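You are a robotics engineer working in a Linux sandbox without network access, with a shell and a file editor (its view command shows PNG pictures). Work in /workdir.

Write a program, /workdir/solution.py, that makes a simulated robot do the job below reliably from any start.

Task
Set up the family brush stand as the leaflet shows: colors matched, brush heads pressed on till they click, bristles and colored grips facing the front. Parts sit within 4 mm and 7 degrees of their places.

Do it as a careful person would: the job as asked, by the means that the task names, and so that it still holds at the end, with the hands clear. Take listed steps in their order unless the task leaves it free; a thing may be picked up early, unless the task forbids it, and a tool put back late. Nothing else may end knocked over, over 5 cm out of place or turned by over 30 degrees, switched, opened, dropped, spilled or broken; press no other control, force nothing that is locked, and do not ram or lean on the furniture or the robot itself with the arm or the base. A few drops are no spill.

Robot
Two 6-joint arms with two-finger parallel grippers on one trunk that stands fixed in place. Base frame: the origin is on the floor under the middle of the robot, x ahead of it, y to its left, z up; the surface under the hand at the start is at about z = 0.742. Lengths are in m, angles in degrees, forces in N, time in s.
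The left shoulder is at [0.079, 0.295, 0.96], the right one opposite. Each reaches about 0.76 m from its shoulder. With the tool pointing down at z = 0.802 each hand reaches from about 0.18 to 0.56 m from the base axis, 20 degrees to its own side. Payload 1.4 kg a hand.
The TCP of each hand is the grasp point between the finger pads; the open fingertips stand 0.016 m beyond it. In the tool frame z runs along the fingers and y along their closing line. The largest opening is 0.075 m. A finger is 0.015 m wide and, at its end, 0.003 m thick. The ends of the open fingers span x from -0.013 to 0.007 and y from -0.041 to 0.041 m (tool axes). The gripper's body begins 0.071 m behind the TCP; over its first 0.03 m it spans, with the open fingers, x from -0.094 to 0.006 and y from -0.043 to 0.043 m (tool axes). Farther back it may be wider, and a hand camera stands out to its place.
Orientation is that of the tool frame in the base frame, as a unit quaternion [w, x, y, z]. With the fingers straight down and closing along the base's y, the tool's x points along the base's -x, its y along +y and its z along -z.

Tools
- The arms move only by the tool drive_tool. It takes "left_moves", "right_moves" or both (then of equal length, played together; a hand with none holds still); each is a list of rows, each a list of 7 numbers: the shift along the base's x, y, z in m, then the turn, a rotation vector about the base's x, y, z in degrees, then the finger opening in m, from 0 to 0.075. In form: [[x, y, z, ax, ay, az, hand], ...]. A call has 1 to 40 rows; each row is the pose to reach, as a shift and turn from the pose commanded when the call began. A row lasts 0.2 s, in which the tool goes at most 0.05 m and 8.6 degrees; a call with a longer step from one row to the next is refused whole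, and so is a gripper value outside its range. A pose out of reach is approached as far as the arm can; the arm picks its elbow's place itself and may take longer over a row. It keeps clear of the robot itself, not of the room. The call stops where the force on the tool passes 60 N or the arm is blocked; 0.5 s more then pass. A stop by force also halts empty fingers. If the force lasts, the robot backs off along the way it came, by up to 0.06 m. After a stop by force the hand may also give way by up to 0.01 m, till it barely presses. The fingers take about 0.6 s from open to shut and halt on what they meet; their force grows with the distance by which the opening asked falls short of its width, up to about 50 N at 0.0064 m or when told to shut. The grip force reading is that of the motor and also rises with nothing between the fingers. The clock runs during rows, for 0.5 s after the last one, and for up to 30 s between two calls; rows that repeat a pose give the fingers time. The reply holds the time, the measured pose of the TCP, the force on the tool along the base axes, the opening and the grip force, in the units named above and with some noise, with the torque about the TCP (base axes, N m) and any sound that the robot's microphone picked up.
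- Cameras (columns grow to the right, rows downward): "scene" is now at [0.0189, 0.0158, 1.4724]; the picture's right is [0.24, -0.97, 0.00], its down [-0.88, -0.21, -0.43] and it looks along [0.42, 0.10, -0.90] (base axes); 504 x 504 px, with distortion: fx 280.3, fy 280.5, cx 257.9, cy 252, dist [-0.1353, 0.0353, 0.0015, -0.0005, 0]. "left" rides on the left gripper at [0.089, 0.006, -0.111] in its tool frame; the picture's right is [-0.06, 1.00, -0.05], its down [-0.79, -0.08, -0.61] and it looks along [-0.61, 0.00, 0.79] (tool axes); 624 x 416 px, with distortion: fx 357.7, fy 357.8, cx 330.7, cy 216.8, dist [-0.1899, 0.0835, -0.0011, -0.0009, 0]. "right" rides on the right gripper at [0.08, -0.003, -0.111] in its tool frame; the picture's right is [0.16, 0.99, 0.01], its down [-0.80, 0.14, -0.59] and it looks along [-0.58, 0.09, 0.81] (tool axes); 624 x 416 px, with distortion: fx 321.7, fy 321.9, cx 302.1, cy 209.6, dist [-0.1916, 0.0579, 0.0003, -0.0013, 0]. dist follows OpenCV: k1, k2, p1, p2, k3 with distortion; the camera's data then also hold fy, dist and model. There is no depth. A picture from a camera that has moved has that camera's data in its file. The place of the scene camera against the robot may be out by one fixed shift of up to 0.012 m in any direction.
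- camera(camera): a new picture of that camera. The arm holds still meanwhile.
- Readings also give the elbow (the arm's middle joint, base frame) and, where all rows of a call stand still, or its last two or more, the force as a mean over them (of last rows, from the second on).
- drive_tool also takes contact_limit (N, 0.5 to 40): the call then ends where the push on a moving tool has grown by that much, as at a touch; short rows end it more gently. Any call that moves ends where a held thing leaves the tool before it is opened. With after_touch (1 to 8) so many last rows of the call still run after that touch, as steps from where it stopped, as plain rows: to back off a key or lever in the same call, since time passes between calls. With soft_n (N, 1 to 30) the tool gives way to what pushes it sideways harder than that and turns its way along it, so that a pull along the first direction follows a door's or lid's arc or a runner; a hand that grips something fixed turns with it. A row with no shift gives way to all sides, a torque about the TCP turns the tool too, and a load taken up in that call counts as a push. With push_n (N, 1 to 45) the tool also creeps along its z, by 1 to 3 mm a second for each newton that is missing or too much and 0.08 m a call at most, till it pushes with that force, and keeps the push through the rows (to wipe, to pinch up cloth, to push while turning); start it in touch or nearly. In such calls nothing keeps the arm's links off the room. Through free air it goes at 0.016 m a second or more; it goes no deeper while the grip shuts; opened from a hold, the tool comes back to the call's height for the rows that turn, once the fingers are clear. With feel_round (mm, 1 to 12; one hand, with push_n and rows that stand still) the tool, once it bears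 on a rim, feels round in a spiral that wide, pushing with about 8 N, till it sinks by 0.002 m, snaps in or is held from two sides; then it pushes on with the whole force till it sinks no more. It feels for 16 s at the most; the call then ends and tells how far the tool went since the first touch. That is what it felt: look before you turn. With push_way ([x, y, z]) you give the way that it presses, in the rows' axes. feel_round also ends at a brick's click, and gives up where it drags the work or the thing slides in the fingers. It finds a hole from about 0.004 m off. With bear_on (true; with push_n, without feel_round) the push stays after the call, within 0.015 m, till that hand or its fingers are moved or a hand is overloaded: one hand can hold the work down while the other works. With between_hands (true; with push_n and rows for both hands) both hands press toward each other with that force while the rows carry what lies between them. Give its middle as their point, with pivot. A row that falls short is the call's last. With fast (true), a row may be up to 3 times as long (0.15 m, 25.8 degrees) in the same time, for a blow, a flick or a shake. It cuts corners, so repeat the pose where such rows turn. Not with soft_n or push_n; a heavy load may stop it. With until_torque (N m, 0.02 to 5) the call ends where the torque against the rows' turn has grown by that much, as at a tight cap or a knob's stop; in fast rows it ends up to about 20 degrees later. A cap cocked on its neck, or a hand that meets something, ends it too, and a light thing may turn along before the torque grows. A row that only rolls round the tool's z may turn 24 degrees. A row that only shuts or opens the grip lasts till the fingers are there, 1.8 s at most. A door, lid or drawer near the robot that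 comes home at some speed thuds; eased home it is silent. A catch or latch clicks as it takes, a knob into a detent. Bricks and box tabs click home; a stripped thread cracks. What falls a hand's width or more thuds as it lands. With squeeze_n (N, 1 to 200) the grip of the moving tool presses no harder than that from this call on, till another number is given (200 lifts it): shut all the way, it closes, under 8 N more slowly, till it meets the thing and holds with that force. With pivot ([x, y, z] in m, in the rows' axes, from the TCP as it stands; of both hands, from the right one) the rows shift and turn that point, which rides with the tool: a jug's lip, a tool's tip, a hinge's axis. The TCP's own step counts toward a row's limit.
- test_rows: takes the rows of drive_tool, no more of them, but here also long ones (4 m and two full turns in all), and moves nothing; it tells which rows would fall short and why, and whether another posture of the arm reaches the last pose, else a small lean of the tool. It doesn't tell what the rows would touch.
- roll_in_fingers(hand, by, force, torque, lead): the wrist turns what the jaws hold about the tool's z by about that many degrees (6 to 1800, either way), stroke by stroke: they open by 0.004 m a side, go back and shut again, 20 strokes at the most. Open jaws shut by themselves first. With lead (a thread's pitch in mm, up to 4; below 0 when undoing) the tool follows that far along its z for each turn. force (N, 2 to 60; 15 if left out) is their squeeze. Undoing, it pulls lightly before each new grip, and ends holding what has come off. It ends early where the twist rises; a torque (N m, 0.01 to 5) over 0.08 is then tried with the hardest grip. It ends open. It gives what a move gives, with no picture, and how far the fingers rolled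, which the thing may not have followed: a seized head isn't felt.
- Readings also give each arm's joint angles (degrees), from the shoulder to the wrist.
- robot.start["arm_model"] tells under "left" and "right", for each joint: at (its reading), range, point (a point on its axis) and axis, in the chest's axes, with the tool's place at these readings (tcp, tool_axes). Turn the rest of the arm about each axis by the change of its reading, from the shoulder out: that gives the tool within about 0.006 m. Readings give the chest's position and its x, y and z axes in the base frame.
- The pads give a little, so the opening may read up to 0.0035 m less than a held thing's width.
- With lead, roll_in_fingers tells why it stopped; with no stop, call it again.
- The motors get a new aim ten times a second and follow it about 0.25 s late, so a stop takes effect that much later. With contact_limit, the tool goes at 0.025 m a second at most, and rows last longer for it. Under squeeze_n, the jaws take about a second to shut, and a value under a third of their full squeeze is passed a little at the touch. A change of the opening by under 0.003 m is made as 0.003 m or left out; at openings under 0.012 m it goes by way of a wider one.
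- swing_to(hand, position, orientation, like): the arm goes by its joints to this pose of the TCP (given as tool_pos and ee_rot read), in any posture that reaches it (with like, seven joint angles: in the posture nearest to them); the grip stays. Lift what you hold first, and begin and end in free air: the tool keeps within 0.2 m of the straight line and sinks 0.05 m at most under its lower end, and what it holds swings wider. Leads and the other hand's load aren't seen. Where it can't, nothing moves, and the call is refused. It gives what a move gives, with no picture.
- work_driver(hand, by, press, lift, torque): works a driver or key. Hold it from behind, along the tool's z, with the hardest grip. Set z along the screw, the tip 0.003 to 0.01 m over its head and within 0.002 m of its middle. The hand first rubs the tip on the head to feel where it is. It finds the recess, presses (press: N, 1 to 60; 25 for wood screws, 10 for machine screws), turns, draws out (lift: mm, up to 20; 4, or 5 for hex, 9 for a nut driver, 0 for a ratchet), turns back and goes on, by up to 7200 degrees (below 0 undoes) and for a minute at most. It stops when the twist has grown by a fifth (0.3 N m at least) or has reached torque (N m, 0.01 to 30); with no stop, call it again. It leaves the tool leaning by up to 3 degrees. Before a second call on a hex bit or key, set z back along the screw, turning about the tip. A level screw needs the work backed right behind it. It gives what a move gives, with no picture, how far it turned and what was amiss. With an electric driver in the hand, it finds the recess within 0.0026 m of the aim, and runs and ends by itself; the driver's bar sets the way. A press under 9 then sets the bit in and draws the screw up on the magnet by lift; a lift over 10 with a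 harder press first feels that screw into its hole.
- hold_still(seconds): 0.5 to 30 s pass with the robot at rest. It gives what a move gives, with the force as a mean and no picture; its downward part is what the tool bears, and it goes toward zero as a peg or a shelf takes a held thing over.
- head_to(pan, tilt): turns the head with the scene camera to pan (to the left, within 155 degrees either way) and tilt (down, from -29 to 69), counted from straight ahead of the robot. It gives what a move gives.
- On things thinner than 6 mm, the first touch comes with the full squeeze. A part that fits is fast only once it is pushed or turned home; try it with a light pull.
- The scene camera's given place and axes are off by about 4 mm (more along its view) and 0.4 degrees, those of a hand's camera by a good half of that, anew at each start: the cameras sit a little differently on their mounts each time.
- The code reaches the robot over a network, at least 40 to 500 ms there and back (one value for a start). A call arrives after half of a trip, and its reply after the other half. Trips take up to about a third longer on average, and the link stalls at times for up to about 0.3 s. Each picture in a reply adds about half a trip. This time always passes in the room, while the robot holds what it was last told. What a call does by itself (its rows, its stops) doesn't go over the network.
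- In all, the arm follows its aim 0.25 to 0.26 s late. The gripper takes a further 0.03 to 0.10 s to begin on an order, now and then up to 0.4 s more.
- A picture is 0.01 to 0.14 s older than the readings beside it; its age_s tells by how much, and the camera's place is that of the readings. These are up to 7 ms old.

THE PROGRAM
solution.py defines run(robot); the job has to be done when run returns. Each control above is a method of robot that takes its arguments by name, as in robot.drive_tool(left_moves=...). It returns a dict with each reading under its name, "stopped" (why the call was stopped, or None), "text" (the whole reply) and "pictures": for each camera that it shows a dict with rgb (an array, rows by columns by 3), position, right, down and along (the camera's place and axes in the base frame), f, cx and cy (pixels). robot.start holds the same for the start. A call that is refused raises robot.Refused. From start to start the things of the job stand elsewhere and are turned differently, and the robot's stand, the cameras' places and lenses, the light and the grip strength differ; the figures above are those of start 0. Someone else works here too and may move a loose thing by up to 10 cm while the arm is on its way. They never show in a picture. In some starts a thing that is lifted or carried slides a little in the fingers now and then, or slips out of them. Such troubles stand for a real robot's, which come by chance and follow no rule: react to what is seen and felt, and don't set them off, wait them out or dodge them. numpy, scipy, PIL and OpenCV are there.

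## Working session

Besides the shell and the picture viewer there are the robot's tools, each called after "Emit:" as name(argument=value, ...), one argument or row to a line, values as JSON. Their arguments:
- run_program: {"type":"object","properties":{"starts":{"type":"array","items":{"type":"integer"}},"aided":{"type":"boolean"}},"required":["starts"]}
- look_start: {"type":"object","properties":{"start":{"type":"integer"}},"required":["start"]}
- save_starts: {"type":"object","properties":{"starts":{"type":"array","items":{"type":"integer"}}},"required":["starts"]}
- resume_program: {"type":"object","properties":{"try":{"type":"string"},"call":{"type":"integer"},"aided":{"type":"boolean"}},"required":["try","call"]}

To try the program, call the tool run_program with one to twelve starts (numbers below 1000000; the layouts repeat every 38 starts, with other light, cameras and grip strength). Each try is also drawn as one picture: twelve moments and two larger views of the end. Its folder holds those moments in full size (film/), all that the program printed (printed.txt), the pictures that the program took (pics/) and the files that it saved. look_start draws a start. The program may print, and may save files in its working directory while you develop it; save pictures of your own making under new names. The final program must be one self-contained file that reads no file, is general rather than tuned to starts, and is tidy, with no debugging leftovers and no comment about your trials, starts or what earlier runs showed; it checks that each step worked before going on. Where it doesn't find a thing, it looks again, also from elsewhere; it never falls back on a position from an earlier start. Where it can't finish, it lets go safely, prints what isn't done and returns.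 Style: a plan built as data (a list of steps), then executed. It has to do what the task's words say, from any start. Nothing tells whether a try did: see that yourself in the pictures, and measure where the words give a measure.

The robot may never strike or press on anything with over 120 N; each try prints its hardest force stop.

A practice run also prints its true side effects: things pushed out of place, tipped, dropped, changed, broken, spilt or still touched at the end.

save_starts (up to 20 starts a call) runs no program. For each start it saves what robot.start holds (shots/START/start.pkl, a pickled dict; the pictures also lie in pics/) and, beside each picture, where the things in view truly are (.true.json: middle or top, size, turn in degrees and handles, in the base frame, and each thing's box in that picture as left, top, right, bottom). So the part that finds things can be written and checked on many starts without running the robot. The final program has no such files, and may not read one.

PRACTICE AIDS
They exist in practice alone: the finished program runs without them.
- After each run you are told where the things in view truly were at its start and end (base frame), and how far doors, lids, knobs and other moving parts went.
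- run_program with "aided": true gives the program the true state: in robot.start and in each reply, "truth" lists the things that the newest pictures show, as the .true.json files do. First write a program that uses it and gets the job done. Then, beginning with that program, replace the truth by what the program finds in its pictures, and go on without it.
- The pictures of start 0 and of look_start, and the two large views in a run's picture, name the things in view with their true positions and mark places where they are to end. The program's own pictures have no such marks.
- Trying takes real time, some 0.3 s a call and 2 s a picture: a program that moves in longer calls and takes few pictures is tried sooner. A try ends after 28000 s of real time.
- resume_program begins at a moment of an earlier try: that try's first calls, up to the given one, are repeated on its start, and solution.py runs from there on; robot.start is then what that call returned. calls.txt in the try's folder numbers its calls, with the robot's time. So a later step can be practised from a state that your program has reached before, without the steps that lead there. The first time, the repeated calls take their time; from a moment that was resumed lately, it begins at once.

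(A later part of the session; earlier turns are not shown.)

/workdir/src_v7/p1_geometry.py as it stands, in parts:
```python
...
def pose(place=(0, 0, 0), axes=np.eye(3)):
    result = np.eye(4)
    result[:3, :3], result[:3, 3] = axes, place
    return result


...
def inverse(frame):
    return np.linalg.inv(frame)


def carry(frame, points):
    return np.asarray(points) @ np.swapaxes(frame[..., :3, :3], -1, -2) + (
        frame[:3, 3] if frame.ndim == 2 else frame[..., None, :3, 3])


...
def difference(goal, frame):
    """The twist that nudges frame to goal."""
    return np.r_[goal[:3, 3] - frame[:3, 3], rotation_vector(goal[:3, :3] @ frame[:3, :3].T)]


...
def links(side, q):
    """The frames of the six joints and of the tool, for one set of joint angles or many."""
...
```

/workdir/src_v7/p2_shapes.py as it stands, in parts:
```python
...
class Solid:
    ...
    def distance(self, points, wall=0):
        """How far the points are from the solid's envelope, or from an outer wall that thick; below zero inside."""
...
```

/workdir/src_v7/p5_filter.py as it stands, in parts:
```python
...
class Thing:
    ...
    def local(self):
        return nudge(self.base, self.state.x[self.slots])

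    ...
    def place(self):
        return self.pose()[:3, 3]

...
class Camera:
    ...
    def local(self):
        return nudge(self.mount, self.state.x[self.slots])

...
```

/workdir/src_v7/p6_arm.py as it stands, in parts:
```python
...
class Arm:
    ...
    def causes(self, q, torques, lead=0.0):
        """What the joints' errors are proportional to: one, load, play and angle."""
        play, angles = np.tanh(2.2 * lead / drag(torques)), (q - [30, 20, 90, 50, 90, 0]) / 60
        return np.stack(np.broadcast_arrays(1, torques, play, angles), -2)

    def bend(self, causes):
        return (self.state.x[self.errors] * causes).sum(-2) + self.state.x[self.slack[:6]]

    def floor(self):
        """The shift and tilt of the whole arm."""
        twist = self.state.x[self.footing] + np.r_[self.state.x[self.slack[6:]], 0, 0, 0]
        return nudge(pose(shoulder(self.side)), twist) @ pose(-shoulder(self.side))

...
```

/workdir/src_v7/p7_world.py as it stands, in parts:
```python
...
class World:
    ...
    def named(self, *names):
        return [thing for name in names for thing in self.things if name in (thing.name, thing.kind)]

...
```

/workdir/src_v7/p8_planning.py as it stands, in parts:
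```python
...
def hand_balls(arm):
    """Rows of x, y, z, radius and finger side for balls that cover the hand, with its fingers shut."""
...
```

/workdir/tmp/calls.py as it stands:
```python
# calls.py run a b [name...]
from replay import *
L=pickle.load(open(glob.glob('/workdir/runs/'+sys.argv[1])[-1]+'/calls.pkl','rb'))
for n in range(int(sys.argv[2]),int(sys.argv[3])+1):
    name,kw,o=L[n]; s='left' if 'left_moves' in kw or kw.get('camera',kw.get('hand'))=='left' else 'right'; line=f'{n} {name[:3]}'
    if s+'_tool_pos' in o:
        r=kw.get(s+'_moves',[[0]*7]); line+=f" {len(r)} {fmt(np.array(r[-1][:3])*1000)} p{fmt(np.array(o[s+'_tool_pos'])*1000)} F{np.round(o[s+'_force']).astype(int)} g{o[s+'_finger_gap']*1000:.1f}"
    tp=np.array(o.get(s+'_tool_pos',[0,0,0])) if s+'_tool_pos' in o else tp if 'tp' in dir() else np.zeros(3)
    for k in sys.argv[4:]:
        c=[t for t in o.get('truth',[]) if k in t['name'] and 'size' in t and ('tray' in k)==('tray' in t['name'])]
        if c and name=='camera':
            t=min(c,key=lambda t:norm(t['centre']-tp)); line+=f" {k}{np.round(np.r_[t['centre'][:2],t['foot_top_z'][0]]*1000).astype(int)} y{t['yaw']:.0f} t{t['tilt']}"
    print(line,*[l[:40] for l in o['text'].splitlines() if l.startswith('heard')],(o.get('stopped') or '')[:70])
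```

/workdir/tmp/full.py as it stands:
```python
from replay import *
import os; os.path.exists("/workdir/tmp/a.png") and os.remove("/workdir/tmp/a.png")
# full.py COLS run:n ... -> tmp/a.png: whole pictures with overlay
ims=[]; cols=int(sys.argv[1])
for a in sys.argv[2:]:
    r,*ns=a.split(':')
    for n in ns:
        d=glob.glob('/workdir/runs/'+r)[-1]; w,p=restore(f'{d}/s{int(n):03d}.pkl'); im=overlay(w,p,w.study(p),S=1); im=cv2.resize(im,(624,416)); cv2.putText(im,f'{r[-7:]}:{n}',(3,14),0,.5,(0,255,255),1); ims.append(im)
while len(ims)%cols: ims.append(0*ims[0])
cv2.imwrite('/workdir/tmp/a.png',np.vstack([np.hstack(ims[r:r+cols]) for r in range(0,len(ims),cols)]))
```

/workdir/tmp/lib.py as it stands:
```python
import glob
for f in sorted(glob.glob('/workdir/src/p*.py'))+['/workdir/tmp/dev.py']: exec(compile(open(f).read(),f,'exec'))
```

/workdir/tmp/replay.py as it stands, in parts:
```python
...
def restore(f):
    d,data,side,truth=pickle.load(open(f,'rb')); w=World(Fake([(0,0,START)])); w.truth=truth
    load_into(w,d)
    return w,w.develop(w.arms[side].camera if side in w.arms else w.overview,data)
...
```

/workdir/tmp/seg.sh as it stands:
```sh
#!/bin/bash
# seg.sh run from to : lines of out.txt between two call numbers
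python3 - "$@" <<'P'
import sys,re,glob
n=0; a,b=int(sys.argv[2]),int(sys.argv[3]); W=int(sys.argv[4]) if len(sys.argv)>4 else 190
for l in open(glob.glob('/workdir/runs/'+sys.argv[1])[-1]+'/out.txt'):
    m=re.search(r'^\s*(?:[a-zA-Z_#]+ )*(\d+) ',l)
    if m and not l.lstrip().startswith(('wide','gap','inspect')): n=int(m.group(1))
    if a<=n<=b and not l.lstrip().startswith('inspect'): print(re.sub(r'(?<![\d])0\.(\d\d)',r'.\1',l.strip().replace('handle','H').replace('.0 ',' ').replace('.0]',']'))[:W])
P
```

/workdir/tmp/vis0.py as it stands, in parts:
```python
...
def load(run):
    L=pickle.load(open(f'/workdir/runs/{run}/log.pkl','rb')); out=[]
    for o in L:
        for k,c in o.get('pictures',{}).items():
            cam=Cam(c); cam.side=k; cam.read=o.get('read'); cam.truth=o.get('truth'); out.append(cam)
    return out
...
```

```bash
cd /workdir; sed -n 385,408p runs/039_start30/out.txt | cut -c1-220; sed -n '/^class Thing/,/^class Camera/p' src/p5_filter.py | head -110
```

```text
  inspect head doubt 0.8
    722 l head(124,0.84,1.63,1) [5.3 -0.3 5.5 -0.0] 
  inspect head doubt 0.7
    725 r head(129,0.87,1.27,0) [5.2 -0.2 5.6 0.1] 
DONE 725 1346s green handle est[-0.3 0.4 0.1 -0.1 -0.1 1.2] true[0.1 0.5 0.0 1.0] tilt 0,0
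  inspect head doubt 0.6
    wide green handle 1.12,4->1.57 [-1.5 -1.8 4.6 0.0 -0.4 -0.1]
    727 r head(122,0.81,0.42,3) [4.8 -0.1 5.5 -0.0] 
DONE 727 1354s head est[-0.1 -0.2 0.1 -0.0 0.0 -3.0] true[-0.4 -0.5 0.0 -4.0] tilt 0,0
  inspect head doubt 0.6
    729 r head(117,0.80,0.39,1) [5.0 -1.2 5.8 0.1] 
DONE 729 1358s head est[-0.3 0.0 -0.1 0.0 -0.1 2.2] true[0.6 0.4 0.0 4.0] tilt 0,0
  inspect head doubt 0.5
    731 r head(112,0.77,0.88,0) [4.7 -0.9 5.6 -0.2] 
DONE 731 1360s head est[-0.3 -0.1 0.0 -0.0 -0.1 -0.0] true[0.6 0.5 0.0 0.0] tilt 0,0
  inspect pink ring doubt 7.9
    wide green handle 1.31,1->1.60 [0.2 0.1 1.0 0.0 -7.1 3.5]
    733 r pinkring(49,0.84,1.51,2) [5.2 -0.6 5.4 0.0] 
DONE 733 1363s pink ring est[0.1 0.2 -0.3 0.5 -0.2 -173.5] true[1.0 0.0 0.0 -158.0] tilt 0,0
  inspect blue ring doubt 8.4
    736 l bluering(33,0.85,1.37,0) [5.1 -1.3 5.4 0.0] 
DONE 736 1374s blue ring est[0.3 0.1 0.0 0.0 0.5 113.3] true[1.0 1.0 0.0 -142.0] tilt 0,0
  inspect green ring doubt 7.2
    738 l greenring(50,0.76,1.60,0) head!(141,0.65,0.48,0) [5.5 -0.7 5.2 0.0] 
class Thing:
    """A thing of the job. Its pose is kept against its holder: a hand, another thing, or none."""

    def __init__(self, state, kind, colour=None):
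        self.state, self.kind, self.colour = state, kind, colour
        self.name, self.slots = ' '.join(filter(None, (colour, kind))), state.add(np.zeros(6))
        self.set_shape(shape(kind, colour))
        self.base, self.holder, self.known, self.seen, self.missed = None, None, False, 0, 0
        self.votes, self.readings, self.failures = np.zeros(len(ROUND)), 0, []

    def set_shape(self, solids):
        self.solids, self.bodies = solids, [solid for solid in solids if isinstance(solid, Solid)]
        corners = np.vstack([carry(solid.at, [solid.low, solid.high]) for solid in self.bodies])
        self.radius, self.height = np.abs(corners[:, :2]).max(), corners[:, 2].max()

    def put(self, frame, sigmas):
        self.base, self.holder, self.known, self.seen, self.missed = frame, None, True, 0, 0
        self.votes, self.readings = 0 * self.votes, 0
        self.state.fade(self.slots, sigmas)

    def in_hand(self):
        return isinstance(self.holder, Arm)

    def seated(self):
        return isinstance(self.holder, Thing)

    def located(self):
        return self.known and (not self.seated() or self.holder.located())

    def pass_to(self, holder):
        """From now on the thing moves with this holder."""
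        frame, rows = self.pose(), self.rows()
        if holder:
            origin = holder.pose()
            rows = both(origin).T @ (rows - lever(frame[:3, 3] - origin[:3, 3]) @ holder.rows())
            frame = inverse(origin) @ frame
        self.state.recast(self.slots, rows)
        if self.in_hand():
            self.holder.held = None
        self.base, self.holder = frame, holder
        if self.in_hand():
            holder.held = self

    def local(self):
        return nudge(self.base, self.state.x[self.slots])

    def pose(self):
        return self.holder.pose() @ self.local() if self.holder else self.local()

    def rows(self):
        """How the pose changes with the filter's state."""
        if not self.holder:
            return self.state.pick(self.slots)
        tool = self.holder.pose()
        return (self.state.pick(self.slots, both(tool))
                + lever(tool[:3, :3] @ self.local()[:3, 3]) @ self.holder.rows())

    def place(self):
        return self.pose()[:3, 3]

    def middle(self):
        return carry(self.pose(), self.height / 2 * UP)

    def turn_row(self):
        return self.pose()[:3, 2] @ self.rows()[None, 3:]

    def doubt(self):
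        """How uncertain the thing's turn about its own axis is."""
        return np.sqrt(self.state.covariance(self.turn_row())[0, 0])

    def loosen(self, sigmas):
        """Allows for a move of that size along and about its holder's axes."""
        self.state.loosen(self.slots, sigmas)

    def let_slide(self, sigmas, drop, swing):
        """Swings the thing between the pads, and allows for a slip of that size and for a drop straight down."""
        moves, down = lever(self.local()[:3, 3] - PADS), self.holder.pose()[2, :3] * [1, 0, 1]
        spread = np.c_[moves * sigmas, np.r_[drop * down, 0, 0, 0]]
        self.state.P[np.ix_(self.slots, self.slots)] += spread @ spread.T
        self.base = nudge(self.base, swing * moves[:, 4])

    def face(self, angle, sigma):
        """Turns the thing's frame about its axis, and forgets what was known of its turn."""
        self.base = self.base @ turn(2, angle)
        axis = np.r_[0, 0, 0, 100 * self.local()[:3, 2]]
        self.state.P[np.ix_(self.slots, self.slots)] += np.outer(axis, axis)
        self.state.tell(self.turn_row(), [0], [sigma])


class Camera:
```

```bash
cd /workdir; tmp/seg.sh '039_*t35' 636 690 210; echo; tmp/seg.sh '039_*t27' 636 665 210
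```

```text
637 r head(77,.88,.78,6) [9 3.5 4.2 0.8]
gap 13 in hand [0.2 0.1 0.4 -2.1 0.5 0.5]
639 r head(78,.86,.81,1) [8.6 3.3 5.1 0.7]
insert 639 head ending 0,0
641 r pinkH(124,.82,1.48,1) head(66,.92,.70,1) [7.4 1.2 5.5 0.8] [7.8 2.4 4.7 -0.8] est[3.4 -3.3 37.3 0.3 -0.5 -0.6] true[17 -15.5 36 -2] tilt 10,11
643 r pinkH(171,.87,1.47,1) head(66,.92,.64,1) [7.5 1.8 5.2 -0.3] [7.8 2.4 4.7 -0.9] est[1 -3 22.6 -0.1 0.3 -0.6] true[15 -15.5 21 -1] tilt 10,11
647 r pinkH(165,.87,1.51,0) head(67,.90,.71,0) [7.9 0.9 5.1 -0.5] [7.7 2.5 4.7 -0.9] est[0.2 -0.2 24.6 1 0.7 -0.8] true[14 -12.5 23 -1] tilt 11,11
BLOCKED 649 head 22 for 14
651 r pinkH!(167,.14,.14,2) pinkring!(88,.24,-.00,3) head(67,.84,.69,0) [7.8 1 5.5 -0] [17.8 -7.5 5.2 0.1] est[1.5 -2.9 24.3 0.1 0 -0.3] true[25 -24.5 21 0] tilt 10,0
655 r pinkH!(166,.23,.15,2) pinkring!(89,.26,.09,7) head(69,.91,.70,1) [7.5 1.5 4.8 -0] [17.8 -7.5 5.2 0.1] est[1.2 -1 25.7 0.7 -0.1 -0.4] true[25 -23.5 23 0] tilt 10,0
664 r pinkH!(164,.21,.16,0) pinkring!(89,.29,.11,2) head(69,.93,.70,1) [7.4 0.9 5.5 0.1] [17.8 -7.4 5.2 0.1] est[-0.5 0.5 26.6 1 0.8 -0.2] true[24 -21.5 23 0] tilt 11,0
673 r pinkH!(203,.19,.16,0) pinkring!(75,.32,.13,0) head(69,.90,.74,1) [7.3 1.1 4.9 0] [17.8 -7.4 5.2 0.1] est[-5.1 -5.2 4.9 -0.5 1.7 -0.2] true[20 -26.5 2 0] tilt 11,0
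## 675 heard: thud
677 r pinkH!(177,.19,.14,0) pinkring!(53,.32,.25,0) head!(124,.12,.30,5) [-25 -25.7 7.8 0.2] [17.8 -7.4 5.2 0.1] est[-6.5 -4.1 4.3 -0.6 1.8 0.1] true[51 1.5 0 0] tilt 0,0
680 r pinkring!(40,.17,-.09,1) head!(105,.28,.10,3) [-25 -25.7 7.8 0.2]
682 r pinkH!(131,.22,.35,1) head!(84,.40,.47,10) [-25 -25.7 7.8 0.2]
684 r pinkring!(36,.11,-.12,0) head!(116,.39,.67,6) [-25 -25.7 7.8 0.2]
686 r stand(391,.81,1.34,1) pinkH!(215,.20,.24,2) [7.7 3.6 4.4 0.3]
688 r pinkH!(251,.21,.40,5) pinkring!(79,.16,-.02,1) [17.8 -7.3 5.2 0.1]
690 r pinkH(225,.83,1.20,16) [7.3 3.4 4.1 -0.3]

638 l blueH(140,.86,1.43,2) head(93,.84,.55,0) [0.7 3.8 3.1 -0.3] [1.4 1.4 2.4 -0.2] est[-0.6 -3.6 22.4 -0.9 2.3 -1] true[1.5 -5.4 21 -1] tilt 3,0
BLOCKED 648 head 21.8 for 14
650 l blueH(152,.91,1.38,2) head(93,.84,.57,0) [0.9 3.2 2.7 0.5] [1.6 1.3 2.4 -0.1] est[-1.2 1.5 24.5 0 0.2 -0.2] true[-0.5 -0.4 24 -1] tilt 3,0
659 l blueH(158,.89,1.46,1) head(94,.84,.54,0) [0.7 3.4 2.7 -0.3] [1.6 1.3 2.4 -0.1] est[-0.2 -0.3 21.5 -0 1.5 -0] true[1.5 -2.4 21 0] tilt 3,0
```

```bash
cd /workdir; grep -n "pink handle\|pinkhandle" runs/039_start35/out.txt | cut -c1-200 | sed 's/pinkhandle/pH/; s/pinkring/pR/' | awk -F: '$1<420' | tail -42; cd tmp; python3 full.py 2 039_start35:641 039_start35:651
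```

```text
144:    299 l stand(227,0.88,1.39,0) pH(242,0.82,1.38,0) [6.5 1.0 5.3 1.0] [6.4 1.6 4.8 0.2] est[-0.8 0.3 9.1 -0.4 -0.1 0.7] true[-1.0 1.0 8.0 0.0] tilt 0,0
145:    301 l stand(231,0.90,1.38,3) pH(231,0.79,1.33,1) [6.9 0.7 4.8 0.8] [6.4 1.5 4.8 0.2] est[-0.5 0.3 0.1 -0.2 0.0 0.6] true[-1.0 1.0 0.0 0.0] tilt 0,0
146:    305 l stand(215,0.93,1.42,0) pH(224,0.85,1.34,2) [7.1 1.8 4.8 0.8] [6.4 1.7 4.7 0.2] est[-0.3 0.5 0.1 0.0 -0.0 0.6] true[-1.0 -0.0 0.0 0.0] tilt 0,0
147:  inspect pink handle doubt 0.7
148:    308 r pH(307,0.75,1.29,2) [7.3 1.8 5.0 0.4] 
149:DONE 308 529s pink handle est[-0.4 0.4 0.1 -0.0 -0.0 0.2] true[-1.0 -0.0 0.0 0.0] tilt 0,0
203:    416 r pH(148,0.78,1.08,2) pR(67,0.79,1.11,0) [6.9 2.0 5.0 0.0] [7.1 2.6 4.8 0.8] est[-0.2 -1.6 43.6 -0.4 -0.1 0.3] true[0.0 -1.0 43.0 -49.0] tilt 1,0
204:    418 r pH(168,0.63,1.12,3) pR(66,0.82,1.18,1) [7.7 2.4 4.7 0.0] [7.1 2.5 4.8 0.6] est[0.7 -1.2 31.8 -0.2 -0.1 0.2] true[0.0 -1.0 32.0 -50.0] tilt 1,0
205:    425 r pH(166,0.86,1.24,3) pR(68,0.90,1.14,0) [7.2 2.0 5.3 0.0] [7.0 2.5 4.8 0.3] est[0.1 -0.5 32.4 -0.0 -0.2 0.6] true[0.0 0.0 32.0 -49.0] tilt 1,0
206:    427 r pH(187,0.66,1.09,3) pR(67,0.93,1.20,0) [7.5 2.2 5.0 0.0] [7.0 2.5 4.8 0.1] est[-0.5 -1.4 22.2 -0.2 -0.2 0.6] true[-1.0 -1.0 22.0 -49.0] tilt 1,0
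207:    429 r pH(214,0.76,1.20,11) pR(29,0.72,1.16,1) [7.0 2.4 4.5 0.0] [5.1 0.6 5.3 -0.1] est[3.0 2.9 -0.3 1.0 -0.8 -0.2] true[1.0 1.0 1.0 -50.0] tilt 1,1
208:    433 r pH(172,0.85,1.20,1) pR(56,0.96,0.87,5) [9.3 4.5 3.6 0.0] [7.2 2.4 4.7 -0.5] est[2.1 2.1 -1.2 1.6 -0.7 0.0] true[0.0 0.0 0.0 -62.0] tilt 0,0
210:  inspect pink handle doubt 0.6
211:    436 r pH(231,0.81,1.21,1) [7.3 2.3 4.7 -0.5] 
212:  inspect pink handle doubt 0.5
213:    438 r pH(292,0.81,1.36,3) [7.7 2.4 4.7 -0.5] 
214:DONE 438 758s pink handle est[-0.5 0.2 0.4 -0.0 0.0 -0.7] true[-1.0 -0.0 0.0 0.0] tilt 0,0
247:    490 r pH!(162,0.31,0.63,5) head(107,0.70,1.05,1) [7.3 1.9 4.5 0.3] 
250:    wide pink handle 1.33,37->1.55 [-2.7 -3.2 -1.1 -0.5 0.2 -1.7]
271:    552 r pH!(185,0.22,0.38,9) head(123,0.89,1.47,2) [8.9 2.1 4.3 -2.3] 
286:    581 r stand(393,0.73,1.31,4) pH!(205,0.20,0.27,8) [7.6 2.7 4.4 0.1] 
287:  inspect pink handle doubt 1.4
288:    583 r pH!(249,0.17,0.27,4) pR!(78,0.15,0.01,1) [-4.3 14.8 4.0 5.3] 
289:  inspect pink handle doubt 3.3
290:    585 r pH(214,0.71,1.25,18) [6.9 1.8 5.2 -0.7] 
325:    641 r pH(124,0.82,1.48,1) head(66,0.92,0.70,1) [7.4 1.2 5.5 0.8] [7.8 2.4 4.7 -0.8] est[3.4 -3.3 37.3 0.3 -0.5 -0.6] true[17.0 -15.5 36.0 -2.0] tilt 10,11
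326:    643 r pH(171,0.87,1.47,1) head(66,0.92,0.64,1) [7.5 1.8 5.2 -0.3] [7.8 2.4 4.7 -0.9] est[1.0 -3.0 22.6 -0.1 0.3 -0.6] true[15.0 -15.5 21.0 -1.0] tilt 10,11
327:    647 r pH(165,0.87,1.51,0) head(67,0.90,0.71,0) [7.9 0.9 5.1 -0.5] [7.7 2.5 4.7 -0.9] est[0.2 -0.2 24.6 1.0 0.7 -0.8] true[14.0 -12.5 23.0 -1.0] tilt 11,11
329:    651 r pH!(167,0.14,0.14,2) pR!(88,0.24,-0.00,3) head(67,0.84,0.69,0) [7.8 1.0 5.5 -0.0] [17.8 -7.5 5.2 0.1] est[1.5 -2.9 24.3 0.1 0.0 -0.3] true[25.0 -24.5 21.0 0.0] tilt 10,0
330:    655 r pH!(166,0.23,0.15,2) pR!(89,0.26,0.09,7) head(69,0.91,0.70,1) [7.5 1.5 4.8 -0.0] [17.8 -7.5 5.2 0.1] est[1.2 -1.0 25.7 0.7 -0.1 -0.4] true[25.0 -23.5 23.0 0.0] tilt 10,0
331:    664 r pH!(164,0.21,0.16,0) pR!(89,0.29,0.11,2) head(69,0.93,0.70,1) [7.4 0.9 5.5 0.1] [17.8 -7.4 5.2 0.1] est[-0.5 0.5 26.6 1.0 0.8 -0.2] true[24.0 -21.5 23.0 0.0] tilt 11,0
332:    673 r pH!(203,0.19,0.16,0) pR!(75,0.32,0.13,0) head(69,0.90,0.74,1) [7.3 1.1 4.9 0.0] [17.8 -7.4 5.2 0.1] est[-5.1 -5.2 4.9 -0.5 1.7 -0.2] true[20.0 -26.5 2.0 0.0] tilt 11,0
334:    677 r pH!(177,0.19,0.14,0) pR!(53,0.32,0.25,0) head!(124,0.12,0.30,5) [-25.0 -25.7 7.8 0.2] [17.8 -7.4 5.2 0.1] est[-6.5 -4.1 4.3 -0.6 1.8 0.1] true[51.0 1.5 0.0 0.0] tilt 0,0
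338:    682 r pH!(131,0.22,0.35,1) head!(84,0.40,0.47,10) [-25.0 -25.7 7.8 0.2] 
342:    686 r stand(391,0.81,1.34,1) pH!(215,0.20,0.24,2) [7.7 3.6 4.4 0.3] 
343:  inspect pink handle doubt 0.4
344:    688 r pH!(251,0.21,0.40,5) pR!(79,0.16,-0.02,1) [17.8 -7.3 5.2 0.1] 
345:  inspect pink handle doubt 3.0
346:    690 r pH(225,0.83,1.20,16) [7.3 3.4 4.1 -0.3] 
347:    694 l pH(167,0.89,1.21,3) [7.1 3.1 4.4 -0.2] 
349:    696 l pH(171,0.84,1.36,3) [7.2 2.8 4.4 -0.0] 
350:    698 l pH(140,0.77,1.25,2) [7.3 2.9 4.4 -0.1] 
```

```bash
cd /workdir; tmp/seg.sh '039_*t35' 470 586 170; python3 tmp/calls.py '039_*t35' 476 492 'pink tooth' | cut -c1-200
```

```text
470 r head(75,.84,.89,1) [8 1.8 4.7 0.9]
stand_on 470 head [380 70 738.3]
472 r head(68,.88,1.15,1) [7.8 1 5 0.8]
474 r head(68,.88,1.18,0) [7.3 0.5 5.1 1]
479 r head(68,.87,1.12,0) [7.5 -0.1 4.6 1.2]
481 r head(68,.85,.99,3) [8.3 -0.6 5 1.1]
485 r head(110,.93,1.34,1) [8.3 0.4 6 1]
488 r head(111,.77,.99,8) [7.5 2.2 4.3 -0.4]
490 r pinkH!(162,.31,.63,5) head(107,.70,1.05,1) [7.3 1.9 4.5 0.3]
grasp 490 head left pitch 35 z 21 q [27.9 33.7 120.4 6 60.8 -50.5] doubt 0.9
494 l head(124,.77,1.17,6) [7.1 1.9 4.7 0.3]
wide pink H 1.33,37->1.55 [-2.7 -3.2 -1.1 -0.5 0.2 -1.7]
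496 l head(142,.81,.78,19) [7.2 1.9 5.1 0.2]
498 l head!(160,.73,.42,22) [7 1.9 5.2 0.2]
503 l head(106,.88,.39,2) [4.9 2.4 4.6 0.1]
gap 13.3 in hand [1.1 -0 -0.3 1.4 -1.4 -0.5]
505 l head(106,.84,.54,2) [5.3 2.8 4.6 0.1]
insert 505 head ending 0,0
508 l greenH(93,.72,1.37,1) head(105,.90,.51,1) [8.7 2.4 4.2 0.5] [8.3 3.2 4.4 0.5] est[0.6 -2.4 33 -0.3 -0.3 -0.7] true[0 -1.5 33 0] tilt 2,0
510 l greenH(94,.73,1.32,0) head(105,.88,.47,3) [8.2 3.1 4.5 -0.4] [8.2 3.2 4.4 0.5] est[0.2 -1.7 28.4 -0.2 -0.5 -0.6] true[-0 -1.5 28 1] tilt 2,0
519 l greenH(81,.70,1.33,1) head(105,.81,.44,2) [8.3 2.6 4.5 -0.5] [8.1 3.2 4.4 0.5] est[0.3 1.5 23.8 0.8 -0.5 0.3] true[-0.1 1.5 23 2] tilt 3,0
528 l greenH(81,.69,1.31,0) head(105,.90,.43,2) [7.8 3.2 4.4 0.2] [8.1 3.2 4.4 0.4] est[-0 -0.4 23.3 0.2 -0.5 0.1] true[-0 -0.5 23 1] tilt 3,0
538 l greenH(70,.69,1.24,2) head(105,.89,.49,2) [7.6 2.2 4.8 0.3] [8 3.2 4.4 0.4] est[0 -0.3 15.7 0.2 -0.8 0.1] true[-0 0.5 15 1] tilt 3,1
## 540 heard: snap
541 l greenH(44,.80,1.14,3) head(105,.87,.57,1) [7.2 2.9 4.1 0.3] [7 3.1 4.4 0.4] est[2.3 -0.6 -0 0.2 -0.3 0.1] true[2 -0.5 0 1] tilt 3,0
545 l greenH(63,.75,1.23,0) head(108,.82,1.00,5) [7.2 2.6 2.8 -1] [7 3.2 4.4 -0.3] est[1.2 -0 -1.3 0.1 -1.7 -0.1] true[-0.1 0.5 0 1] tilt 0,0
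DONE 545 976s head est[0 -0 -0.1 0 -0 -0.2] true[-0.1 0.5 0 1] tilt 0,0
548 r head(122,.88,1.57,1) [8.7 2.1 4.6 -2.7]
550 r head(112,.84,1.59,2) [8.8 2.2 4.3 -2.7]
552 r pinkH!(185,.22,.38,9) head(123,.89,1.47,2) [8.9 2.1 4.3 -2.3]
grasp 552 head right pitch 50 z 21 q [27.1 53.8 86.7 11.8 130 45.4] doubt 0.9
555 r head(125,.83,1.21,1) [8.8 2.1 4.4 -2.3]
557 r head(142,.75,.96,2) [8.8 2.1 4.4 -2.3]
559 r head(151,.79,.80,2) [8.8 2.1 4.4 -2.3]
563 r head(84,.92,.76,4) [8.6 3.5 4.3 -0.2]
gap 13 in hand [0.7 1.1 0.2 -0.5 1.9 0.3]
565 r head(80,.93,.70,1) [8.4 4 5.2 -0.1]
insert 565 head ending 0,0
567 r blueH(117,.87,1.13,1) pinkring!(91,.04,-.01,0) head(83,.92,.63,1) [7.2 1.4 4.8 -0.5] [7.8 2.3 4.6 -0.4] est[1.1 -3.5 36.5 0 0.4 -0.6] true[2 -2.5 36 0] tilt 1,0
569 r blueH(122,.91,1.09,1) pinkring!(92,.13,.06,1) head(81,.95,.69,1) [7.1 1.1 5.4 0] [7.8 2.3 4.6 -0.4] est[2.5 -1.7 33 0.2 -0.5 -0.1] true[3 -0.5 32 0] tilt 1,0
572 r blueH(139,.88,1.08,5) pinkring!(95,.20,.04,3) head(83,.95,.57,1) [8.1 0.9 5.3 -0.3] [7.8 2.3 4.6 -0.5] est[-0.4 0.2 25 0.3 0.9 0.6] true[-0.1 1.5 24 1] tilt 1,0
574 r blueH(142,.89,1.08,2) pinkring!(94,.28,-.02,4) head(82,.93,.60,0) [7 0.9 4.7 -0.2] [7.9 2.4 4.6 -0.5] est[-0.5 0.2 14.3 0.4 0.7 0.6] true[0.9 1.5 14 1] tilt 1,0
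578 r blueH(121,.89,1.06,1) pinkring!(76,.16,.11,0) head(124,.74,.78,3) [8.2 3.6 5.2 -0.3] [7.9 2.4 4.6 -0.6] est[-0.6 0.1 14.4 -0.8 1.3 0.6] true[-0.1 -0.5 14 1] tilt 1,
581 r stand(393,.73,1.31,4) pinkH!(205,.20,.27,8) [7.6 2.7 4.4 0.1]
583 r pinkH!(249,.17,.27,4) pinkring!(78,.15,.01,1) [-4.3 14.8 4 5.3]
585 r pinkH(214,.71,1.25,18) [6.9 1.8 5.2 -0.7]
476 dri 3 [0.7 -0.0 0.0] p[377.6 64.8 759.0] F[0 1 0] g13.3 
477 dri 3 [0.4 -0.5 0.1] p[376.6 61.7 755.2] F[ 0  0 -1] g13.3 
478 dri 3 [-0.2 0.4 -0.1] p[376.9 64.2 757.4] F[1 0 0] g13.3 
479 cam pink tooth[455 117 758] y1 t0 
480 dri 5 [-4.9 -4.5 -19.5] p[378.0 64.7 754.5] F[-1  1  2] g13.3 
481 cam pink tooth[455 117 758] y1 t0 
482 dri 1 [6.5 5.4 16.7] p[379.1 64.6 754.9] F[0 0 2] g13.3 
483 dri 2 [0.0 0.0 0.0] p[379.1 64.6 755.0] F[-1  0  0] g40.3 
484 dri 17 [11.1 -30.2 104.0] p[385.8 32.6 845.6] F[ 0  0 -1] g40.3 
485 cam pink tooth[455 117 758] y1 t0 
486 dri 2 [0.0 0.0 0.0] p[385.9 32.1 845.6] F[-1  1 -1] g75.1 
487 dri 15 [-16.4 15.6 -46.1] p[378.6 52.9 828.1] F[0 0 1] g75.1 
488 cam pink tooth[455 117 758] y1 t0 
489 dri 15 [1.9 -1.0 9.4] p[373.3 54.0 830.9] F[-4 -2  0] g75.1 
490 cam pink tooth[466 107 756] y1 t11 
491 dri 24 [-98.5 -484.1 191.4] p[278.3 -432.4 1017.5] F[ 2 -1  1] g75.1 
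492 dri 2 [0.0 0.0 0.0] p[284.0 435.5 1019.2] F[1 0 1] g40.3 
```

```bash
cd /workdir/tmp; cat > t.py <<'E'
from replay import *
L=pickle.load(open('/workdir/runs/039_start35/calls.pkl','rb'))
w,p=restore('/workdir/runs/039_start35/s488.pkl'); a=w.arms['right']; q0=a.q.copy(); T0=a.pose()
w2,p2=restore('/workdir/runs/039_start35/s490.pkl'); q1=w2.arms['right'].q
print(q0,q1, difference(T0,links('right',q0)[-1]))
h=w.named('pink handle')[0]; print(h.place()); B=hand_balls(a)
for q in np.linspace(q0,q1,12):
    out=[]
    for T in (links('right',q)[-1], a.floor()@links('right',q+a.bend(a.causes(q,a.torques)))[-1]):
        P=carry(T,B[:,:3]+np.outer(B[:,4],[0,37.5,0])); d=np.min([s.distance(carry(inverse(h.pose()),P)) for s in h.bodies],0)-B[:,3]
        out+=[d.min().round(1),B[d.argmin()],P[d.argmin()].round()]
    print(*out)
print(L[489][2]['text'][:600])
E
python3 t.py; python3 full.py 2 039_start35:488 039_start35:490
```

```text
[48.05 45.5  75.36 42.98 93.97 13.54] [46.06 55.72 55.63 72.07 97.91 87.84] [ 2.95  8.93  7.53  1.68 -2.82 -2.69]
[462.67 119.79 762.75]
34.3 [-81.   0. -86.  18.   0.] [423.  82. 933.] 35.1 [-81.   0. -86.  18.   0.] [421.  87. 943.]
31.9 [-81.  30. -86.  18.   0.] [413. 103. 932.] 33.5 [-81.  30. -86.  18.   0.] [412. 109. 942.]
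27.8 [-81.  30. -86.  18.   0.] [419.  99. 931.] 28.5 [-81.  30. -86.  18.   0.] [418. 104. 941.]
25.1 [-81.  30. -86.  18.   0.] [425.  94. 930.] 25.0 [-81.  30. -86.  18.   0.] [424.  99. 939.]
23.9 [-81.  30. -86.  18.   0.] [430.  88. 929.] 23.6 [-81.  30. -86.  18.   0.] [429.  93. 938.]
21.8 [-63.1  11.5 -69.   11.5   1. ] [420. 102. 908.] 20.3 [-57.71  11.15 -55.    11.15   1.  ] [419. 108. 902.]
18.8 [-63.1  11.5 -69.   11.5   1. ] [426.  96. 907.] 16.4 [-57.71  11.15 -55.    11.15   1.  ] [425. 103. 902.]
18.0 [-63.1  11.5 -69.   11.5   1. ] [432.  90. 906.] 14.6 [-57.71  11.15 -55.    11.15   1.  ] [430.  97. 901.]
19.8 [-63.1  11.5 -69.   11.5   1. ] [437.  83. 906.] 15.4 [-57.71  11.15 -55.    11.15   1.  ] [435.  90. 900.]
23.9 [-63.1  11.5 -69.   11.5   1. ] [441.  76. 905.] 18.6 [-57.71  11.15 -55.    11.15   1.  ] [440.  82. 899.]
27.6 [-47.33  11.5  -69.    11.5    1.  ] [432.  76. 903.] 22.5 [-43.23  11.15 -55.    11.15   1.  ] [432.  83. 896.]
29.8 [-31.55  11.5  -69.    11.5    1.  ] [425.  79. 900.] 24.6 [-31.55  11.5  -69.    11.5    1.  ] [427.  86. 908.]
time_s: 886.9
left_tool_pos: [0.284, 0.4355, 1.0192]
left_ee_rot: [0.208, -0.239, 0.947, 0.056]
left_force: [1.2, 0.0, 0.8]
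left_mean force: [1.66, 0.39, 0.96]
left_ft_torque: [0.0, 0.0, 0.03]
left_finger_gap: 0.0745
left_finger_force: 0.0
left_joint angles: [-31.2, -15.0, 0.0, 109.5, 60.7, 89.2, -2.7]
left_elbow: [0.0189, 0.2751, 1.2149]
right_tool_pos: [0.3733, 0.054, 0.8309]
right_ee_rot: [0.052, 0.354, 0.932, -0.054]
right_force: [-3.8, -2.5, 0.4]
right_mean force: [-2.4, -2.54, 0.08]
right_ft_torque: [0.01, 0.01, 0.03]
right_finger_gap: 0.0751
right_finger_force: 0.2
right_joint angles: [
```

```bash
cd /workdir/tmp; cat >> t.py <<'E'
print()
for q in np.linspace(q0,q1,12):
    T=a.floor()@links('right',q+a.bend(a.causes(q,a.torques)))[-1]
    print(carry(inverse(T)@h.pose(),[[0,0,168],[0,0,138],[0,0,110]]).round().tolist())
print(np.array(L[489][1]['right_moves'])*[1e3,1e3,1e3,1,1,1,1e3])
print([ (x['name'],x['centre'],x['tilt']) for x in L[488][2]['truth'] if 'handle' in x['name']])
print(L[489][2]['right_elbow'])
E
python3 t.py | tail -31; ls ../runs/039_start35 | grep -v "^s[0-9]"; ls ../runs/039_start35/film
```

```text
right_joint angles: [

[[-127.0, 7.0, -56.0], [-116.0, 7.0, -28.0], [-107.0, 7.0, -2.0]]
[[-126.0, 19.0, -60.0], [-116.0, 18.0, -31.0], [-108.0, 18.0, -5.0]]
[[-123.0, 31.0, -63.0], [-115.0, 30.0, -34.0], [-107.0, 29.0, -7.0]]
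[[-119.0, 43.0, -66.0], [-111.0, 41.0, -37.0], [-104.0, 40.0, -10.0]]
[[-113.0, 54.0, -69.0], [-106.0, 52.0, -40.0], [-100.0, 51.0, -13.0]]
[[-106.0, 64.0, -73.0], [-99.0, 63.0, -43.0], [-93.0, 61.0, -16.0]]
[[-97.0, 73.0, -76.0], [-91.0, 72.0, -46.0], [-86.0, 71.0, -19.0]]
[[-87.0, 81.0, -79.0], [-82.0, 80.0, -49.0], [-76.0, 79.0, -22.0]]
[[-76.0, 88.0, -82.0], [-71.0, 87.0, -53.0], [-66.0, 86.0, -25.0]]
[[-64.0, 93.0, -85.0], [-59.0, 93.0, -56.0], [-54.0, 92.0, -28.0]]
[[-51.0, 96.0, -88.0], [-46.0, 96.0, -59.0], [-41.0, 96.0, -31.0]]
[[-38.0, 98.0, -91.0], [-33.0, 98.0, -62.0], [-28.0, 99.0, -34.0]]
[[  6.71  -2.09   6.77   0.09  -0.25  -0.69  75.  ]
 [  3.98  -1.91   6.66   0.06   1.38  -6.92  75.  ]
 [  1.64  -1.57   6.7   -0.04   2.86 -13.18  75.  ]
 [ -0.28  -1.11   6.86  -0.21   4.18 -19.46  75.  ]
 [ -1.76  -0.58   7.1   -0.44   5.33 -25.77  75.  ]
 [ -2.79  -0.05   7.4   -0.72   6.31 -32.1   75.  ]
 [ -3.37   0.44   7.73  -1.06   7.12 -38.44  75.  ]
 [ -3.5    0.82   8.07  -1.43   7.75 -44.79  75.  ]
 [ -3.19   1.03   8.4   -1.83   8.2  -51.14  75.  ]
 [ -2.47   1.     8.7   -2.26   8.45 -57.5   75.  ]
 [ -1.37   0.67   8.98  -2.71   8.51 -63.85  75.  ]
 [  0.1    0.     9.23  -3.17   8.37 -70.19  75.  ]
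 [  1.91  -1.04   9.45  -3.63   8.02 -76.52  75.  ]
 [  1.91  -1.04   9.45  -3.63   8.02 -76.52  75.  ]
 [  1.91  -1.04   9.45  -3.63   8.02 -76.52  75.  ]]
[('pink toothbrush handle', [0.455, 0.117, 0.842], 0), ('blue toothbrush handle', [0.507, 0.118, 0.842], 0), ('green toothbrush handle', [0.559, 0.118, 0.842], 0), ('handle tray', [0.451, 0.42, 0.742], 0)]
[0.2259, -0.1292, 1.1079]
calls.pkl
calls.txt
film
film.png
out.txt
pics
printed.txt
solution.py
00_0s.png
01_62s.png
02_119s.png
03_191s.png
04_267s.png
05_421s.png
06_584s.png
07_877s.png
08_1034s.png
09_1293s.png
10_1511s.png
11_1831s.png
```

View /workdir/tmp/a.png

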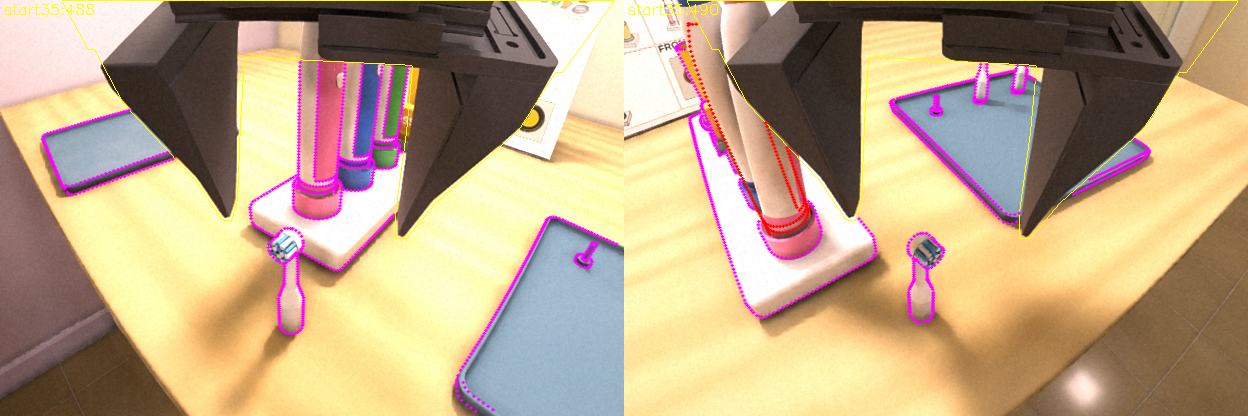

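```bash
cd /workdir/tmp; cat > t.py <<'E'
from replay import *
w,p=restore('/workdir/runs/039_start35/s488.pkl'); a=w.arms['right']; C=a.camera.local()
K=np.array([[p.focal[0],0,p.centre[0]],[0,p.focal[1],p.centre[1]],[0,0,1]])
for u in [(556,62),(540,20),(520,0),(318,50),(318,15),(430,22),(108,65),(140,20),(238,22),(135,0)]:
    v=p.size-1-np.array(u,float); r=C[:3,:3]@np.r_[cv2.undistortPoints(v[None,None],K,p.distortion)[0,0],1]
    print(u,*[(C[:3,3]+r*(z-C[2,3])/r[2]).round() for z in (-49,-60,-69,-75)])
E
python3 t.py; python3 -c "
import cv2
a=cv2.imread('/workdir/runs/039_start35/film/07_877s.png'); print(a.shape); cv2.imwrite('/workdir/tmp/a.png',a)"
```

```text
(556, 62) [-36. -88. -49.] [-14. -74. -60.] [  4. -62. -69.] [ 16. -54. -75.]
(540, 20) [-74. -95. -49.] [-45. -79. -60.] [-21. -66. -69.] [ -5. -58. -75.]
(520, 0) [-96. -92. -49.] [-63. -77. -60.] [-36. -65. -69.] [-17. -57. -75.]
(318, 50) [-25.   1. -49.] [ -5.  -1. -60.] [ 11.  -3. -69.] [ 22.  -4. -75.]
(318, 15) [-55.   4. -49.] [-29.   1. -60.] [ -8.  -1. -69.] [  6.  -2. -75.]
(430, 22) [-56. -42. -49.] [-30. -36. -60.] [ -9. -31. -69.] [  5. -28. -75.]
(108, 65) [-15.  80. -49.] [  3.  63. -60.] [ 18.  49. -69.] [ 28.  40. -75.]
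(140, 20) [-53.  86. -49.] [-28.  68. -60.] [ -7.  53. -69.] [  7.  43. -75.]
(238, 22) [-47.  36. -49.] [-23.  27. -60.] [ -3.  20. -69.] [ 10.  15. -75.]
(135, 0) [-79. 102. -49.] [-49.  81. -60.] [-24.  64. -69.] [ -8.  52. -75.]
(400, 640, 3)
```

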